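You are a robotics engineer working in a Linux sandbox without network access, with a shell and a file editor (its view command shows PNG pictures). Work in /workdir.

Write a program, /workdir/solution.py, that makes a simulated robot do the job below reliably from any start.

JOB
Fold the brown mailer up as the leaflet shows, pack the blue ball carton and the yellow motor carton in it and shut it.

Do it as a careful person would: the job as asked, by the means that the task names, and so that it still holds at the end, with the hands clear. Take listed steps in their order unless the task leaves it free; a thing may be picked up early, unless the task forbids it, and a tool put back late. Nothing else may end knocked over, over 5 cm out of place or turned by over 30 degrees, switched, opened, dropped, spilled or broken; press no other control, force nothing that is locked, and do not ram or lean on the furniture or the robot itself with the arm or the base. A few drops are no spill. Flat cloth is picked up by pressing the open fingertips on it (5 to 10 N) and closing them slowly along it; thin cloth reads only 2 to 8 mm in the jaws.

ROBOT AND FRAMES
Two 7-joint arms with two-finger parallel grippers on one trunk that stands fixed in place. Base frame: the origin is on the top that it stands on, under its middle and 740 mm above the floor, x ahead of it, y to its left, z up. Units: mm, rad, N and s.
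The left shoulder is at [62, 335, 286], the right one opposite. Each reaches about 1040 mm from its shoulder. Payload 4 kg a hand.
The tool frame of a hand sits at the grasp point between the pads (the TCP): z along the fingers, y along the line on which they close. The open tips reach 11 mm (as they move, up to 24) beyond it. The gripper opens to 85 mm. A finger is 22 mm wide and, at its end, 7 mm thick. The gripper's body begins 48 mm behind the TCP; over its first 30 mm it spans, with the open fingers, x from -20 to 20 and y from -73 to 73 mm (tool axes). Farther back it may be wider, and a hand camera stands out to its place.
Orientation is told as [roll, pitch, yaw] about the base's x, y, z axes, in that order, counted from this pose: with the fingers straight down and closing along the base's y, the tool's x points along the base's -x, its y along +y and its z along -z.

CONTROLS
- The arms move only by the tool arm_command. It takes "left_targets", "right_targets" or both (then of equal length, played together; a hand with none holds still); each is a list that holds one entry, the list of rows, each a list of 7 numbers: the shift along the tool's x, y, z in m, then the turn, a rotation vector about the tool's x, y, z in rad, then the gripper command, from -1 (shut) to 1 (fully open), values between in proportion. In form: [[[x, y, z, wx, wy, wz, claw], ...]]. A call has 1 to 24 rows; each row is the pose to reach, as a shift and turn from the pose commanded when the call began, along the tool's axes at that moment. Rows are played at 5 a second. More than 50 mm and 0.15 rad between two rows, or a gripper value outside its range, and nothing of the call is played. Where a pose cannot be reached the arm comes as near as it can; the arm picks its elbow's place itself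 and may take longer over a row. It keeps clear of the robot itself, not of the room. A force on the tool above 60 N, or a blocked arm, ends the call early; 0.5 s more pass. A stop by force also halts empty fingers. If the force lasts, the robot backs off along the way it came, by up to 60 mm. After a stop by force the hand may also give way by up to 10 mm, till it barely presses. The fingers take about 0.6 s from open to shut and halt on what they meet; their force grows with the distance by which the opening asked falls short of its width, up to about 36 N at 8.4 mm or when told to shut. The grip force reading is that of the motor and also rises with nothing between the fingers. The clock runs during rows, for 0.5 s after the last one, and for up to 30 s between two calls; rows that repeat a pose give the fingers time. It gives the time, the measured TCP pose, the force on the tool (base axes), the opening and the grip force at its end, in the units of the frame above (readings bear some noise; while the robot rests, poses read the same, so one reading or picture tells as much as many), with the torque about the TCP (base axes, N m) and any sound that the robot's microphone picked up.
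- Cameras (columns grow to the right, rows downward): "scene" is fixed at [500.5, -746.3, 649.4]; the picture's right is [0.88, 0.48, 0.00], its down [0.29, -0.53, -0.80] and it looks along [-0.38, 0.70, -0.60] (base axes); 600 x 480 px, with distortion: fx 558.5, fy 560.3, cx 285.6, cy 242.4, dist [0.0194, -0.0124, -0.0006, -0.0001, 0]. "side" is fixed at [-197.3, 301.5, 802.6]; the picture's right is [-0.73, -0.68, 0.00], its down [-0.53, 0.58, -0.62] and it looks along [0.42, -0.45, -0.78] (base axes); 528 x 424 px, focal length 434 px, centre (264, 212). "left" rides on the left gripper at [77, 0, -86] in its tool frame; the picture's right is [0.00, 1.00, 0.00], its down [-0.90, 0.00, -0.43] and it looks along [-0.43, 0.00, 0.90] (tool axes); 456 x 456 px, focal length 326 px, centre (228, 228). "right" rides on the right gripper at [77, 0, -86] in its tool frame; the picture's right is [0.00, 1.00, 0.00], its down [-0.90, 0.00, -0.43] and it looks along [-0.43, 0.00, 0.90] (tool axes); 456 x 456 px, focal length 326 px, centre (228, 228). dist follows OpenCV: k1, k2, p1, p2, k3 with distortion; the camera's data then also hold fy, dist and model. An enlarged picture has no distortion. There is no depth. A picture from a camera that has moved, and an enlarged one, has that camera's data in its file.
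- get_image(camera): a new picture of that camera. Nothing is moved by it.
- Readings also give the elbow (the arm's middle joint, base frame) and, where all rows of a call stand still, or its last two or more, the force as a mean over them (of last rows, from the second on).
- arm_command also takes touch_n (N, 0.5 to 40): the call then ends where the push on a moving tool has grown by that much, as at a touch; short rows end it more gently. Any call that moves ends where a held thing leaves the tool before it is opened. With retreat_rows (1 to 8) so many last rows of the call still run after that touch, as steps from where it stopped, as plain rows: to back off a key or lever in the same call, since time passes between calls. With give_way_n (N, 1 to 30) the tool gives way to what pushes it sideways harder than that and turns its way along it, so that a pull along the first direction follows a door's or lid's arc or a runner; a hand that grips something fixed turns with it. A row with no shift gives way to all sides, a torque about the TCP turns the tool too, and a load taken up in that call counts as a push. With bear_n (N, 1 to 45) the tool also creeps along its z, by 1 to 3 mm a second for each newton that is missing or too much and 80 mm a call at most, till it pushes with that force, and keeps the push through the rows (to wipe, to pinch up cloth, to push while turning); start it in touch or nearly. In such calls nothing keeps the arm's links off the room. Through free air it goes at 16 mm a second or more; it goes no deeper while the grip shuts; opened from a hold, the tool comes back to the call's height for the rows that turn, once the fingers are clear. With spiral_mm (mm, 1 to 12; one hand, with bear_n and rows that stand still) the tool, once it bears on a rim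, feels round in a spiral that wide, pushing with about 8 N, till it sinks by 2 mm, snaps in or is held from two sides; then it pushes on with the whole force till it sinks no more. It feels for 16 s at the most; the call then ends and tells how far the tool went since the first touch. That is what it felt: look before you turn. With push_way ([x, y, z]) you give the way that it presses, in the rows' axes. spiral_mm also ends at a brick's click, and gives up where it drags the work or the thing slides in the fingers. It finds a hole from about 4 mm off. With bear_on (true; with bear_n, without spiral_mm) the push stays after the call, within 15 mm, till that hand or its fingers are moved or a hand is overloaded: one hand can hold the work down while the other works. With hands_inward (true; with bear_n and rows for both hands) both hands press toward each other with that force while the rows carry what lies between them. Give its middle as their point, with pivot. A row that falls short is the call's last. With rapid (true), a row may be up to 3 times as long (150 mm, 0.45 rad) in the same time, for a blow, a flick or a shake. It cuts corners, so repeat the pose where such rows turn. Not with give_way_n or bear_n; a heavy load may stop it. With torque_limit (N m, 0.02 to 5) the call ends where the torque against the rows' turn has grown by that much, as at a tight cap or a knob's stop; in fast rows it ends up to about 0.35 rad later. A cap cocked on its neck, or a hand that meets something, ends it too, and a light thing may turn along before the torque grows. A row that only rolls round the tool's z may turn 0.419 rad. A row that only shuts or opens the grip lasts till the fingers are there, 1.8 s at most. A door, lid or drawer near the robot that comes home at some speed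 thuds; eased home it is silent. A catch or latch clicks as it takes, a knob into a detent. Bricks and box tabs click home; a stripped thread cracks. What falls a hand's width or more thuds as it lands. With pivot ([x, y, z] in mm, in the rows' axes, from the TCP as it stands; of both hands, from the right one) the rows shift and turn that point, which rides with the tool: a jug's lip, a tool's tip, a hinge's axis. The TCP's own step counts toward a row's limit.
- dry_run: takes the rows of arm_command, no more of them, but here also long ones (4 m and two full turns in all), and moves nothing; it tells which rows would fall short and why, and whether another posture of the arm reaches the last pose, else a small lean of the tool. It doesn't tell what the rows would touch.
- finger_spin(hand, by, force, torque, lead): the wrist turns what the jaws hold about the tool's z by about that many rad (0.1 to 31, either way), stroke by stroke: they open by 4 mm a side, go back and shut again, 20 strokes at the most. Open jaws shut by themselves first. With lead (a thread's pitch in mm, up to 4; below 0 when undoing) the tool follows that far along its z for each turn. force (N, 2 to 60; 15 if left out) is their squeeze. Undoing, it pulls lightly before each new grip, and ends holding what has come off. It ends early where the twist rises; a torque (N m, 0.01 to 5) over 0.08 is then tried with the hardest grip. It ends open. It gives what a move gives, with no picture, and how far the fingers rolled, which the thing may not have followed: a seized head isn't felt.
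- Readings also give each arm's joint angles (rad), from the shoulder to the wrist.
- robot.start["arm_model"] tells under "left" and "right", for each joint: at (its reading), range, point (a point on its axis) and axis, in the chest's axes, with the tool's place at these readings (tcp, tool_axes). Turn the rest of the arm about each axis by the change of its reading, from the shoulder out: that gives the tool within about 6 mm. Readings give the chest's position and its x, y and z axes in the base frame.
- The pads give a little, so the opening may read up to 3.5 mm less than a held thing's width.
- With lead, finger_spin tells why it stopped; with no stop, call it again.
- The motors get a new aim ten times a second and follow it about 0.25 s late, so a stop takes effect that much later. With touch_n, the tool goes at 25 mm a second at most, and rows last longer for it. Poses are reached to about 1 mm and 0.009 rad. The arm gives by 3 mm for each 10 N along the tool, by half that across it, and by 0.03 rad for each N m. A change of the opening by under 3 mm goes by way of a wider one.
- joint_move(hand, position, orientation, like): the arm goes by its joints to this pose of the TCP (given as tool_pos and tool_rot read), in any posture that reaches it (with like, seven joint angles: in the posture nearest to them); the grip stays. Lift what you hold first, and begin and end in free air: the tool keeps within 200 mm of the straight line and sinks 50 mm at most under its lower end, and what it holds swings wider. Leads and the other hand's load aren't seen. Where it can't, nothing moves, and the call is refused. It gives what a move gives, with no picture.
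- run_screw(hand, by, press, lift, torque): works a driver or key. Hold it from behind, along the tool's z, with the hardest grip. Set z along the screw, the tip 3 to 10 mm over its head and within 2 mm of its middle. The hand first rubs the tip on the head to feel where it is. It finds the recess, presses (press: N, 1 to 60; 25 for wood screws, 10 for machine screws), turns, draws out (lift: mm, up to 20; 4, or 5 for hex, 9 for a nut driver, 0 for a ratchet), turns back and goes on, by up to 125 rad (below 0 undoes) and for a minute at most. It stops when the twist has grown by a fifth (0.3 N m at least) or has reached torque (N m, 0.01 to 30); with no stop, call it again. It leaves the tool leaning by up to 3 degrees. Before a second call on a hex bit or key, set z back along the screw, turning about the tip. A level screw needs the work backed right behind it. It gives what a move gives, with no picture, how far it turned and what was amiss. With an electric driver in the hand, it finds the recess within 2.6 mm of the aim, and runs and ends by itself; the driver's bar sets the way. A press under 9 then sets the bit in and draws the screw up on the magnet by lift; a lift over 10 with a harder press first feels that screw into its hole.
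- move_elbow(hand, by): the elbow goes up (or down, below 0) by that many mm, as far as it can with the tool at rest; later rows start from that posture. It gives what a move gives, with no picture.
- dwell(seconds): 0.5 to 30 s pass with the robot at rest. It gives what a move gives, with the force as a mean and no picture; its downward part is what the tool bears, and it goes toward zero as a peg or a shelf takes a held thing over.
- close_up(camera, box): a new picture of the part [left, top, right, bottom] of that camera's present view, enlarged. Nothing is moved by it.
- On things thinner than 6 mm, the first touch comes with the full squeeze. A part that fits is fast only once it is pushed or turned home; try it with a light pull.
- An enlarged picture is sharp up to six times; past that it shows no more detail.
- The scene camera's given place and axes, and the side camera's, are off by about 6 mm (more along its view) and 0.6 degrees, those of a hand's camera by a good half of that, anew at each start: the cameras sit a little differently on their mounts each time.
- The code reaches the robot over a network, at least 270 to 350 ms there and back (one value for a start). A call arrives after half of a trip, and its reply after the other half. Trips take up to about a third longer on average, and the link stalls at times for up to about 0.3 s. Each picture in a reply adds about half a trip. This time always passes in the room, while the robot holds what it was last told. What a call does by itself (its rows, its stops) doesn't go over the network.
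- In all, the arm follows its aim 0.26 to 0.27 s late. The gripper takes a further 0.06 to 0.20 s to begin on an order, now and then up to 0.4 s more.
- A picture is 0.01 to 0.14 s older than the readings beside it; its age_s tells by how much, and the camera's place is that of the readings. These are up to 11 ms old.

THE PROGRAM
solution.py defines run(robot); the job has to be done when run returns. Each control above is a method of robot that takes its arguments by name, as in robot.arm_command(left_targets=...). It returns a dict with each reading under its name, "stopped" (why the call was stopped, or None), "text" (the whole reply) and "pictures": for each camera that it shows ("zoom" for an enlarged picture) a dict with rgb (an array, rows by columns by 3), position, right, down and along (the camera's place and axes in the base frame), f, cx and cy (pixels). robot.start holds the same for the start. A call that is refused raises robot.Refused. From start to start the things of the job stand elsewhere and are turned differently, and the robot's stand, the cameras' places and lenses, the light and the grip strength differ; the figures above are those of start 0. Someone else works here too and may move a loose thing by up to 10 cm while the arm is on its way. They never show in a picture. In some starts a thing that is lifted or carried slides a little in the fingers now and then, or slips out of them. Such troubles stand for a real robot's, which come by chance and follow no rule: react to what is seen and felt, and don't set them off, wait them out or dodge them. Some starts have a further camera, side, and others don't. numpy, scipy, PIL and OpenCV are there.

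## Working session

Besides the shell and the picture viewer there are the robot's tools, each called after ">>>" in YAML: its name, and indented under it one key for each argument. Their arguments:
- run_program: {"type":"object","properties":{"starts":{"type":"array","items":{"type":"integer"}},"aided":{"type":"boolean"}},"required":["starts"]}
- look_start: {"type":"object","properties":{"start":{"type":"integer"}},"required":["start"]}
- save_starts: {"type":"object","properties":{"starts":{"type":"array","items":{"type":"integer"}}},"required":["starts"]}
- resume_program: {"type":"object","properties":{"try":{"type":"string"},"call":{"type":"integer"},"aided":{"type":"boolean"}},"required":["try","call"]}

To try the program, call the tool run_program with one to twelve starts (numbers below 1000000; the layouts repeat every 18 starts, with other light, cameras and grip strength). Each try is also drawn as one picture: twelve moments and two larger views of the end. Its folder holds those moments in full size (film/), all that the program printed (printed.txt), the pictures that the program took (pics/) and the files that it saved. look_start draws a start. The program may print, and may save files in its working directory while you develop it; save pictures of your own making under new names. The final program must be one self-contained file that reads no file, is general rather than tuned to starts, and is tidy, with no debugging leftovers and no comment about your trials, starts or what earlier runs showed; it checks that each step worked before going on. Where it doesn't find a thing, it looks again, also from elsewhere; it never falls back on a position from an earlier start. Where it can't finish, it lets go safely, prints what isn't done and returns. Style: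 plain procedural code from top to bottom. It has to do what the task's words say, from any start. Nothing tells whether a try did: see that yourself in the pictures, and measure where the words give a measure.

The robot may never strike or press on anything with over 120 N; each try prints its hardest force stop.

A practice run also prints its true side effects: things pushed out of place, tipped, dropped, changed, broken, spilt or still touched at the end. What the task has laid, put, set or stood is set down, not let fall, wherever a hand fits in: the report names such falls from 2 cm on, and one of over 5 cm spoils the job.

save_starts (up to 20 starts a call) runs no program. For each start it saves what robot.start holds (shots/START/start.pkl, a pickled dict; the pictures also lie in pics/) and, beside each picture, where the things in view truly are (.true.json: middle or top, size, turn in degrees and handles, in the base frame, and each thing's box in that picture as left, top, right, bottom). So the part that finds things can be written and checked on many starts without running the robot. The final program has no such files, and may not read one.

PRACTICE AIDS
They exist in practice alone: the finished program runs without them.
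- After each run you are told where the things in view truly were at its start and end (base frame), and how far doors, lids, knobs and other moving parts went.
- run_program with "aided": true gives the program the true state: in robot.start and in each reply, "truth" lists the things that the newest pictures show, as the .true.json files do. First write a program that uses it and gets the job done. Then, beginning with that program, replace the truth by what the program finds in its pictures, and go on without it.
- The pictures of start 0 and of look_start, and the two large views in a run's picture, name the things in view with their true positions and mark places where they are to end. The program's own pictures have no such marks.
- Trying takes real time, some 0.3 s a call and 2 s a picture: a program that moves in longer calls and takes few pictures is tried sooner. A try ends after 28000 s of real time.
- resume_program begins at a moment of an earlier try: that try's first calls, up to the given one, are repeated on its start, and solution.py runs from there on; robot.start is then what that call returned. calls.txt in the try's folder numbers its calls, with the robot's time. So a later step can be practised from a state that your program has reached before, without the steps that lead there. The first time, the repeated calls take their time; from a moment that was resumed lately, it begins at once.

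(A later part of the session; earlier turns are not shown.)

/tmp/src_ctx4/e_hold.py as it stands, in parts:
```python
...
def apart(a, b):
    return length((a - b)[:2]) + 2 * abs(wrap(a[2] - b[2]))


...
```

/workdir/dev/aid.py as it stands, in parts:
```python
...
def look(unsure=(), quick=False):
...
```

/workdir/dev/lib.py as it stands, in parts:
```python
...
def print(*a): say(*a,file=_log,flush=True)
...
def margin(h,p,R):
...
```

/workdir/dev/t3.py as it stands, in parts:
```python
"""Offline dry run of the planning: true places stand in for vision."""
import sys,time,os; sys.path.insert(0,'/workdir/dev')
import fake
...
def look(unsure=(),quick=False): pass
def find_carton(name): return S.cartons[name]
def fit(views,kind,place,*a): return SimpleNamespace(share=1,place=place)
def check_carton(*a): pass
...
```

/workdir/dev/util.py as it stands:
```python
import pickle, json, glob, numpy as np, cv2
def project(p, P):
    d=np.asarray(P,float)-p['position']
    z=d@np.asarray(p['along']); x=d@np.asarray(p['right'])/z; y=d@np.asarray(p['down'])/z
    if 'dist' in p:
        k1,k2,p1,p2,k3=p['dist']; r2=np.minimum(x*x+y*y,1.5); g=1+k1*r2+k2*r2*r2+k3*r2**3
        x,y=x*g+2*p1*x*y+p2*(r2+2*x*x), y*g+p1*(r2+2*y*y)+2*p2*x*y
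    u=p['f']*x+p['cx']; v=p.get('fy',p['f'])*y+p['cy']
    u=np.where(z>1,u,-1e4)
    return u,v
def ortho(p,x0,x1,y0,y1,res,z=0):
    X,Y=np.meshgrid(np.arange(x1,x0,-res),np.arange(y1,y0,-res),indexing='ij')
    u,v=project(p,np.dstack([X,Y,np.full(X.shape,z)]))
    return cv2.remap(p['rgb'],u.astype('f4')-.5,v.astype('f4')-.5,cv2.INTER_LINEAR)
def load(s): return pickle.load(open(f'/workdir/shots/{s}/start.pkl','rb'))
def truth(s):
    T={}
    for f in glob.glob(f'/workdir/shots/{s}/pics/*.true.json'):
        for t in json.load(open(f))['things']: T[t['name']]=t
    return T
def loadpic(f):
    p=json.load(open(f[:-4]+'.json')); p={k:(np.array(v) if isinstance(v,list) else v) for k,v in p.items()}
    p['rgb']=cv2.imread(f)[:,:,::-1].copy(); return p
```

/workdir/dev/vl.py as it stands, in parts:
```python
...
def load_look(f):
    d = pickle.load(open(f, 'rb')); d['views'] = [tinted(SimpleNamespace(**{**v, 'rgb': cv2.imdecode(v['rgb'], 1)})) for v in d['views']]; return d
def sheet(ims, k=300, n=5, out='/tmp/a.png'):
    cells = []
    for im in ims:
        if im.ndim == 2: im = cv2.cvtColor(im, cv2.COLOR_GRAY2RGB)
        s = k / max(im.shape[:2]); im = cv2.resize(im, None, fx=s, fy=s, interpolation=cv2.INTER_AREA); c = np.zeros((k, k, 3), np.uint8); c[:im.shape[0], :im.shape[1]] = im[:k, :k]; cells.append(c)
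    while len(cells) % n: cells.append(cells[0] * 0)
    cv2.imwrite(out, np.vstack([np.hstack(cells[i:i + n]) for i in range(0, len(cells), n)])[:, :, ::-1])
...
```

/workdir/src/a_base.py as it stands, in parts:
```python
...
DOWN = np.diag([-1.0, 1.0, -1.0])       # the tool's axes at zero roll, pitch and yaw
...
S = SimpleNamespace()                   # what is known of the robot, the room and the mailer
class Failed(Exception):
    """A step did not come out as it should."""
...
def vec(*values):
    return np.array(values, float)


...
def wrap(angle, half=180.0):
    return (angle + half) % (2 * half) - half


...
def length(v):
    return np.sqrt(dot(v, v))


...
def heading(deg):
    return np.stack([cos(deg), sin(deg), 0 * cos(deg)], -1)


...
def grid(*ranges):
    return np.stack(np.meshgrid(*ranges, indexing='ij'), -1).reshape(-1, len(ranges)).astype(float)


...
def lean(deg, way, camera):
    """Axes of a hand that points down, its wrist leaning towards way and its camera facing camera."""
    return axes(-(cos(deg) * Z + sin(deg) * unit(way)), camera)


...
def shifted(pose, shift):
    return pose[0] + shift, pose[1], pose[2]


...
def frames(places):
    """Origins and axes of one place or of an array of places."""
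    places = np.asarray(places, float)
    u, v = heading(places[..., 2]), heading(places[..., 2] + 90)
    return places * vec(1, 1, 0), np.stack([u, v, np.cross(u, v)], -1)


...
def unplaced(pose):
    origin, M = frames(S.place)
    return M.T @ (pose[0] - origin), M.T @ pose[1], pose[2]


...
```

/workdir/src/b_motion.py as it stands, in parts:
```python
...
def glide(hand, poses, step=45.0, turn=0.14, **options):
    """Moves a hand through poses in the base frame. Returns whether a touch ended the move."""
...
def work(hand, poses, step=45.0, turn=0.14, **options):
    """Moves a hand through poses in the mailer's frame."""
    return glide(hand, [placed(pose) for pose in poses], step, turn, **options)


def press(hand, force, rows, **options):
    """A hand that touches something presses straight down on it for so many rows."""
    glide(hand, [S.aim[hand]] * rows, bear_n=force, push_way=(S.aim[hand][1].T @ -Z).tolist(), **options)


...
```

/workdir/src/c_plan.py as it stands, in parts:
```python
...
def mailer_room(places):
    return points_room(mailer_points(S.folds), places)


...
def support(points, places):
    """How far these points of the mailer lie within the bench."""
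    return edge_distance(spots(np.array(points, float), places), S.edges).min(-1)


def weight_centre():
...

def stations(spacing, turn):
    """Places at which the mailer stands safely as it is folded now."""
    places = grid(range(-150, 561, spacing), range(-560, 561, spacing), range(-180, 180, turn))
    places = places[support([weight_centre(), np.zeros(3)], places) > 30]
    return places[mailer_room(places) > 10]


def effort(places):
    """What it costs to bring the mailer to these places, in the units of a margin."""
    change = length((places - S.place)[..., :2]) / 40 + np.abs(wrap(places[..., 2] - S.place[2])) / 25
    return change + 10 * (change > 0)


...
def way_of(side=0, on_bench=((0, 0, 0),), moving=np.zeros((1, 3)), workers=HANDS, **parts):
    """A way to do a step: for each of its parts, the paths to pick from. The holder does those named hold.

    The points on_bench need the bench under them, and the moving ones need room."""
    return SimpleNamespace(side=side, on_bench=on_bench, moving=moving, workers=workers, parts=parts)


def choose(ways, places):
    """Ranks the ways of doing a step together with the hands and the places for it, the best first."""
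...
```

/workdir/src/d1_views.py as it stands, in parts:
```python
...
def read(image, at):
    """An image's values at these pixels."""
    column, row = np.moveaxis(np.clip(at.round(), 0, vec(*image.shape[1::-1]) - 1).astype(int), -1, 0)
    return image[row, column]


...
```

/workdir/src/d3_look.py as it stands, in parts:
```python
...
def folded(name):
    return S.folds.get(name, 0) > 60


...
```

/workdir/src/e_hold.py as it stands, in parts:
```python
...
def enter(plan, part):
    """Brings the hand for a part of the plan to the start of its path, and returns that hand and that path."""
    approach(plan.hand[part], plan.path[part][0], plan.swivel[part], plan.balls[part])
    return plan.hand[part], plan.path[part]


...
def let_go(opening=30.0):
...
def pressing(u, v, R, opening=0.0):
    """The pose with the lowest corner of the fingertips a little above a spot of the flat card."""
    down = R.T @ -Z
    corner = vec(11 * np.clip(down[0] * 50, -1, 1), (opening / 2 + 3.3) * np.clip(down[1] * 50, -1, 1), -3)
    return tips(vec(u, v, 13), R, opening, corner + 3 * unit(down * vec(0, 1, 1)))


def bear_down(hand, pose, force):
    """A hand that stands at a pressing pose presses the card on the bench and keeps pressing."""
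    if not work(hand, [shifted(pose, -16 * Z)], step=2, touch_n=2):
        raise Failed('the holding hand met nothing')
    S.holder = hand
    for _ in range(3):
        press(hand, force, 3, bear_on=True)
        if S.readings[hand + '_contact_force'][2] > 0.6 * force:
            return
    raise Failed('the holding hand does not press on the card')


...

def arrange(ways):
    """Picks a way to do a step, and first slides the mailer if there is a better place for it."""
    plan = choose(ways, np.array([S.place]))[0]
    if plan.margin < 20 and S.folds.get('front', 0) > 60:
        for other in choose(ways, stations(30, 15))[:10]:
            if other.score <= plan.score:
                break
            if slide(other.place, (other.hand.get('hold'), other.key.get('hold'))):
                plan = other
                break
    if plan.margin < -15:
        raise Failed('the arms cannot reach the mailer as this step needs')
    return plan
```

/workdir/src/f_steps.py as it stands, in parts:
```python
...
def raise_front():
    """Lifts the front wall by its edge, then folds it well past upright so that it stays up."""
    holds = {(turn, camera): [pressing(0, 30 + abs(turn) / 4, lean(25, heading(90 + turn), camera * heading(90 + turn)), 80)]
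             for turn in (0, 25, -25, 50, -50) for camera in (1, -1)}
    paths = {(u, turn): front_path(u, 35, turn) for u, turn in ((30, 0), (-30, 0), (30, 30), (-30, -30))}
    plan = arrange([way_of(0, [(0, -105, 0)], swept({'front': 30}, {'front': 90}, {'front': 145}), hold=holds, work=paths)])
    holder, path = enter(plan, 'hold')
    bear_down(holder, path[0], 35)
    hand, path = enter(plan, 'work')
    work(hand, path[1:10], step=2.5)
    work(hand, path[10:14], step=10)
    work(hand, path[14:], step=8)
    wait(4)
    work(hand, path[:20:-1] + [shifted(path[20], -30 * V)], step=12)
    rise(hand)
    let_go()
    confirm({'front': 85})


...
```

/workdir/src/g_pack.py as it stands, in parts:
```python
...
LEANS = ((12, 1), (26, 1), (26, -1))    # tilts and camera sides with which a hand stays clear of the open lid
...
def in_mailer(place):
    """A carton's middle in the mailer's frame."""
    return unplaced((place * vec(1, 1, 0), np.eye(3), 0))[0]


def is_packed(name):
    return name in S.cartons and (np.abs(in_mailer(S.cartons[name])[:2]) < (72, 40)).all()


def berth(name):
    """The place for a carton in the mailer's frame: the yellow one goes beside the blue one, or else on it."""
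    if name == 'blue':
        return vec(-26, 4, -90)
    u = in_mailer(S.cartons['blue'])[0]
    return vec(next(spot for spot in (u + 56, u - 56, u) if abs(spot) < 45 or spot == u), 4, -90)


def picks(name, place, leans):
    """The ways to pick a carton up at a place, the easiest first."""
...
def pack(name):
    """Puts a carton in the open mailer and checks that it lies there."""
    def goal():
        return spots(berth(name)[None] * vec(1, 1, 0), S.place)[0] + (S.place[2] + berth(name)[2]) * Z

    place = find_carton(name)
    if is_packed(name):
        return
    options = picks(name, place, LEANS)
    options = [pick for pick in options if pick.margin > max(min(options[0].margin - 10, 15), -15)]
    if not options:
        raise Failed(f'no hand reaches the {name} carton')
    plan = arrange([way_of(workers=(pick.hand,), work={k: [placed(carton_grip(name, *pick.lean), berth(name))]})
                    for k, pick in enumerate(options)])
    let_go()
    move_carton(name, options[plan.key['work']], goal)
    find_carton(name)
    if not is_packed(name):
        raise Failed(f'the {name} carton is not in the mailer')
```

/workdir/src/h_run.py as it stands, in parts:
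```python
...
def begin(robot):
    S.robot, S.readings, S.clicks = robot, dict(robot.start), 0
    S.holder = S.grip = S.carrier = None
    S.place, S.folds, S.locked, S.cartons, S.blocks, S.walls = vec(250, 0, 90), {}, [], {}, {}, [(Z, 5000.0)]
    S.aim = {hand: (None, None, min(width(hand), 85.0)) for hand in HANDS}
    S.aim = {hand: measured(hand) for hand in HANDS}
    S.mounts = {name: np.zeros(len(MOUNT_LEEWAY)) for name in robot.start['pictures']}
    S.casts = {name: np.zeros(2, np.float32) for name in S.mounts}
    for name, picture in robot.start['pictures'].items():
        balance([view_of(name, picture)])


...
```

View /tmp/a.png

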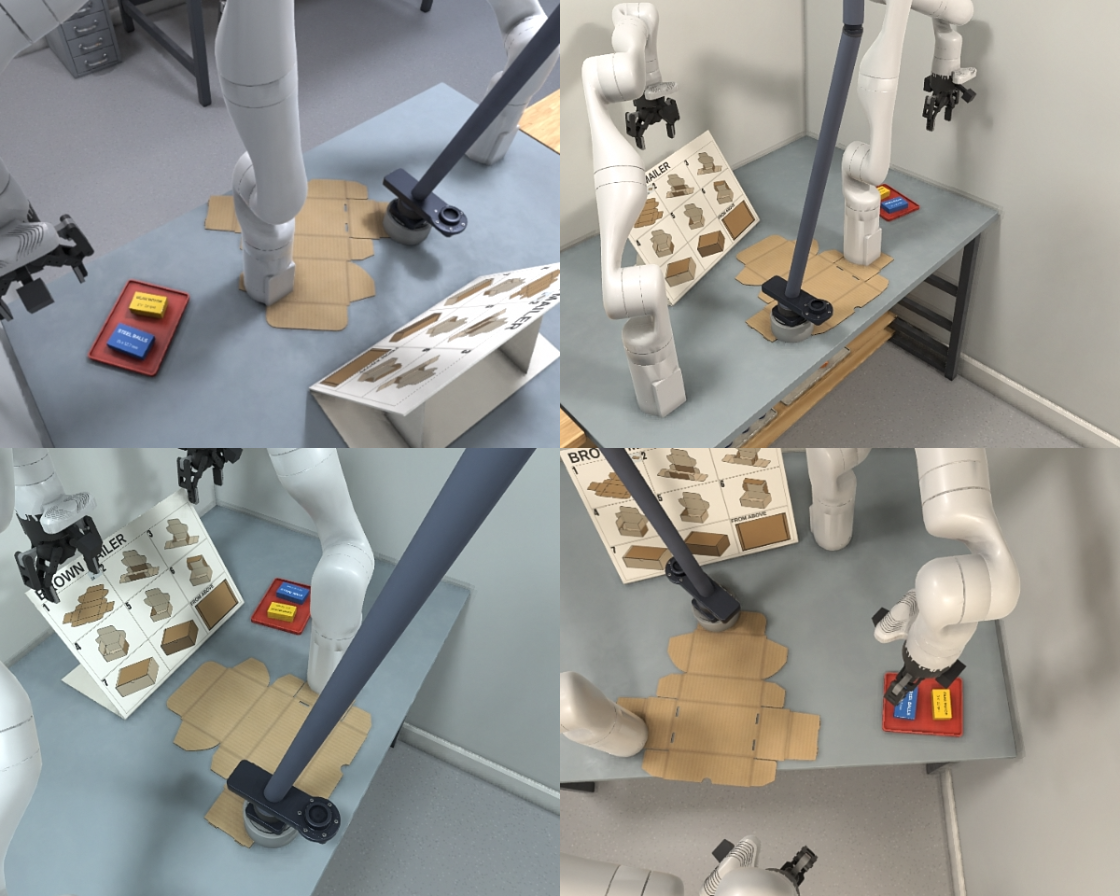

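```bash
cd /workdir && cat > dev/ed.py <<'E'
def sub(f, a, b, n=1):
    f = '/workdir/' + f; s = open(f).read(); assert s.count(a) == n, (f, a[:60], s.count(a)); open(f, 'w').write(s.replace(a, b))
E
python3 - <<'E'
import sys; sys.path.insert(0,'/workdir/dev')
from ed import sub
sub('src/e_hold.py', '''def arrange(ways):
    """Picks a way to do a step, and first slides the mailer if there is a better place for it."""
    plan = choose(ways, np.array([S.place]))[0]
    if plan.margin < 20 and S.folds.get('front', 0) > 60:
''', '''def drag(goal):
    """Draws the flat blank some way towards goal with a fingertip, which slips on it for half of its stroke."""
    shift = unplaced((goal * vec(1, 1, 0), DOWN, 0))[0]
    shift *= min(1, 65 / length(shift))
    starts = {(turn, camera): pressing(*-0.4 * shift[:2], lean(30, heading(turn), camera * heading(turn)))
              for turn in range(0, 360, 30) for camera in (1, -1)}
    plan = choose([way_of(work={key: [pose, shifted(pose, 1.8 * shift)] for key, pose in starts.items()})], S.place[None])[0]
    if plan.margin < -15:
        raise Failed('no hand reaches the flat blank')
    hand, path = enter(plan, 'work')
    touch_card(hand, path[0])
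    press(hand, 8, 3, shift=frames(S.place)[1] @ (1.8 * shift))
    let_go()
    S.place = S.place + (goal - S.place) * min(1, 65 / apart(goal, S.place))
    look()


def arrange(ways):
    """Picks a way to do a step, and first moves the mailer if there is a better place for it."""
    plan = choose(ways, S.place[None])[0]
    for _ in range(0 if folded('front') else 5):
        places = safe(S.place + grid(range(-180, 181, 15), range(-180, 181, 15), [0]))
        other = choose(ways, places, 3)[0] if plan.margin < 8 and len(places) else plan
        if other.score <= plan.score:
            break
        drag(other.place)
        plan = choose(ways, S.place[None])[0]
    if plan.margin < 20 and folded('front'):
''')
sub('src/e_hold.py', '''def bear_down(hand, pose, force):
    """A hand that stands at a pressing pose presses the card on the bench and keeps pressing."""
    if not work(hand, [shifted(pose, -16 * Z)], step=2, touch_n=2):
        raise Failed('the holding hand met nothing')
    S.holder = hand
''', '''def touch_card(hand, pose):
    if not work(hand, [shifted(pose, -16 * Z)], step=2, touch_n=2):
        raise Failed('the fingers did not meet the card')
    S.holder = hand


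def bear_down(hand, pose, force):
    """A hand that stands at a pressing pose presses the card on the bench and keeps pressing."""
    touch_card(hand, pose)
''')
sub('src/b_motion.py', '''def press(hand, force, rows, **options):
    """A hand that touches something presses straight down on it for so many rows."""
    glide(hand, [S.aim[hand]] * rows, bear_n=force, push_way=(S.aim[hand][1].T @ -Z).tolist(), **options)
''', '''def press(hand, force, rows, shift=0.0, **options):
    """A hand that touches something presses straight down on it for so many rows, and then moves by shift."""
    poses = [S.aim[hand]] * rows + [shifted(S.aim[hand], shift)]
    glide(hand, poses, step=7, bear_n=force, push_way=(S.aim[hand][1].T @ -Z).tolist(), **options)
''')
sub('src/c_plan.py', '''def stations(spacing, turn):
    """Places at which the mailer stands safely as it is folded now."""
    places = grid(range(-150, 561, spacing), range(-560, 561, spacing), range(-180, 180, turn))
    places = places[support([weight_centre(), np.zeros(3)], places) > 30]
    return places[mailer_room(places) > 10]
''', '''def safe(places):
    """Those of the places at which the mailer stands safely as it is folded now."""
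    return places[(support([weight_centre(), np.zeros(3)], places) > 30) & (mailer_room(places) > 10)]


def stations(spacing, turn):
    return safe(grid(range(-150, 561, spacing), range(-560, 561, spacing), range(-180, 180, turn)))
''')
sub('src/c_plan.py', '''def effort(places):
    """What it costs to bring the mailer to these places, in the units of a margin."""
    change = length((places - S.place)[..., :2]) / 40 + np.abs(wrap(places[..., 2] - S.place[2])) / 25
    return change + 10 * (change > 0)
''', '''def effort(places):
    """What it costs to bring the mailer to these places, in the units of a margin. The flat blank has no handle."""
    change = length((places - S.place)[..., :2]) / 40 + np.abs(wrap(places[..., 2] - S.place[2])) / 25
    return change * (1 if folded('front') else 8) + 10 * (change > 0)
''')
sub('src/e_hold.py', "choose(ways, places, 3)[0]", "choose(ways, places)[0]")
sub('src/f_steps.py', "way_of(0, [(0, -105, 0)], swept", "way_of(0, [(0, -40, 0)], swept")
# packed cartons ride with the mailer
sub('src/g_pack.py', '''def is_packed(name):
    return name in S.cartons and (np.abs(in_mailer(S.cartons[name])[:2]) < (72, 40)).all()
''', '''def is_packed(name):
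    """Looks for a carton and tells whether it lies in the mailer."""
    spot = in_mailer(find_carton(name))
    if (np.abs(spot[:2]) < (72, 40)).all():
        S.packed[name] = spot
    return name in S.packed
''')
sub('src/g_pack.py', "u = in_mailer(S.cartons['blue'])[0]", "u = S.packed['blue'][0]")
sub('src/g_pack.py', '''    place = find_carton(name)
    if is_packed(name):
        return
    options = picks(name, place, LEANS)''', '''    if is_packed(name):
        return
    options = picks(name, S.cartons[name], LEANS)''')
sub('src/g_pack.py', '''    find_carton(name)
    if not is_packed(name):''', '''    if not is_packed(name):''')
sub('src/h_run.py', "    S.place, S.folds, S.locked, S.cartons, S.blocks, S.walls = vec(250, 0, 90), {}, [], {}, {}, [(Z, 5000.0)]\n",
 "    S.place, S.folds, S.locked, S.cartons, S.packed = vec(250, 0, 90), {}, [], {}, {}\n    S.blocks, S.walls = {}, [(Z, 5000.0)]\n")
E
sh dev/build.sh dev/aid.py && (python3 dev/t3.py 11 6 9 & python3 dev/t3.py 15 13 8; wait) 2>&1 | cut -c1-520
```

```text
11 survey [26 @-50,-201,-93]raise_f Trying again, since the arms cannot reach the mailer as this step needs.
Trying again, since the arms cannot reach the mailer as this step needs.
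Trying again, since the arms cannot reach the mailer as this step needs.
Trying again, since the arms cannot reach the mailer as this step needs.
Stopped, since the arms cannot reach the mailer as this step needs. Not done: raising the back wall, folding in the first two ears, folding in the other two ears, locking the first side wall, locking the other side wall, packing the blue carton, packing the yellow carton, folding the first wing, folding the other wing, shutting the lid.
    144 27
6 survey [37 @234,-163,37]raise_f [30 @270,-140,-165]raise_b [44 @270,-140,150]fold_ea [41 @270,-140,-45]fold_ea [41 @300,-140,-45]roll_si [41 @300,-140,105]roll_si [45]pack [45]pack [45]fold_wi [45 @300,-140,60]fold_wi [45 @300,-140,165]shut_li The mailer is folded, packed and shut.
    761 11
9 survey [34 @259,158,51]raise_f [16 @210,100,-60]raise_b [41 @270,10,-45]fold_ea [35 @270,10,-135]fold_ea [39 @270,100,-120]roll_si [45 @270,100,30]roll_si [45]pack [45]pack [38]fold_wi [45 @270,100,120]fold_wi [38 @270,130,0]shut_li The mailer is folded, packed and shut.
    794 13
15 survey [26 @-57,-199,-92]raise_f Trying again, since the arms cannot reach the mailer as this step needs.
Trying again, since the arms cannot reach the mailer as this step needs.
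Trying again, since the arms cannot reach the mailer as this step needs.
Trying again, since the arms cannot reach the mailer as this step needs.
Stopped, since the arms cannot reach the mailer as this step needs. Not done: raising the back wall, folding in the first two ears, folding in the other two ears, locking the first side wall, locking the other side wall, packing the blue carton, packing the yellow carton, folding the first wing, folding the other wing, shutting the lid.
    154 126
13 survey [35 @212,-139,42]raise_f [34 @270,-80,-165]raise_b [45 @270,-80,150]fold_ea [41 @270,-80,-45]fold_ea [35 @270,-80,-60]roll_si [41 @300,-80,150]roll_si [45]pack [36]pack [41]fold_wi [45 @300,-80,60]fold_wi [38 @300,-80,165]shut_li The mailer is folded, packed and shut.
    770 13
8 survey [35]raise_f [35 @300,-410,135]raise_b [38 @300,-380,105]fold_ea [36 @270,-380,60]fold_ea [31]roll_si [35 @270,-380,120]roll_si [33]pack [38 @270,-290,120]pack [35 @270,-260,105]fold_wi [39 @300,-260,60]fold_wi [39 @300,-380,0]shut_li The mailer is folded, packed and shut.
    757 11
```

```bash
cd /workdir && cat > /tmp/q2.py <<'E'
exec(open('/workdir/dev/vl.py').read())
import util
for n in (11,15,0,6,9):
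    t=util.truth(n); print(n,{k:(v['centre'],v.get('size'),v['yaw']) for k,v in t.items() if 'mailer' not in k or k=='brown mailer'})
d=pickle.load(open('runs/034_start11/look001.pkl','rb')); print(d.keys(), len(d['views']))
d=load_look('runs/034_start11/look001.pkl')
sheet([v.rgb for v in d['views']],k=260,n=6)
E
python3 /tmp/q2.py
```

```text
11 {'brown mailer': ([38.0, -157.0, 2.0], [186.0, 108.0, 3.0], -93.0), 'blue ball carton': ([133.0, -586.0, 13.0], [72.0, 44.0, 17.0], -108.0), 'yellow motor carton': ([207.0, -604.0, 14.0], [62.0, 36.0, 20.0], -98.0), 'order tray': ([170.0, -595.0, 5.0], [130.0, 170.0, 10.0], -103.0)}
15 {'brown mailer': ([48.0, -158.0, 2.0], [186.0, 108.0, 3.0], -92.0), 'blue ball carton': ([262.0, -527.0, 13.0], [72.0, 44.0, 17.0], 5.0), 'yellow motor carton': ([249.0, -452.0, 14.0], [62.0, 36.0, 20.0], 14.0), 'order tray': ([256.0, -490.0, 5.0], [130.0, 170.0, 10.0], 10.0)}
0 {'brown mailer': ([229.0, -193.0, 2.0], [186.0, 108.0, 3.0], 63.0), 'blue ball carton': ([104.0, 119.0, 13.0], [72.0, 44.0, 17.0], 3.0), 'yellow motor carton': ([94.0, 195.0, 14.0], [62.0, 36.0, 20.0], 12.0)}
6 {'brown mailer': ([189.0, -193.0, 2.0], [186.0, 108.0, 3.0], 37.0), 'blue ball carton': ([457.0, 121.0, 13.0], [72.0, 44.0, 17.0], -57.0), 'yellow motor carton': ([517.0, 168.0, 14.0], [62.0, 36.0, 20.0], -48.0), 'order tray': ([487.0, 144.0, 5.0], [130.0, 170.0, 10.0], -52.0)}
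9 {'brown mailer': ([149.0, 158.0, 2.0], [186.0, 108.0, 3.0], 51.0), 'blue ball carton': ([97.0, 605.0, 13.0], [72.0, 44.0, 17.0], -146.0), 'yellow motor carton': ([144.0, 546.0, 14.0], [62.0, 36.0, 20.0], -137.0), 'order tray': ([121.0, 576.0, 5.0], [130.0, 170.0, 10.0], -142.0)}
dict_keys(['tag', 'views', 'truth', 'true_folds', 'true_place', 'n', 'readings', 'S', 'counts']) 14
```

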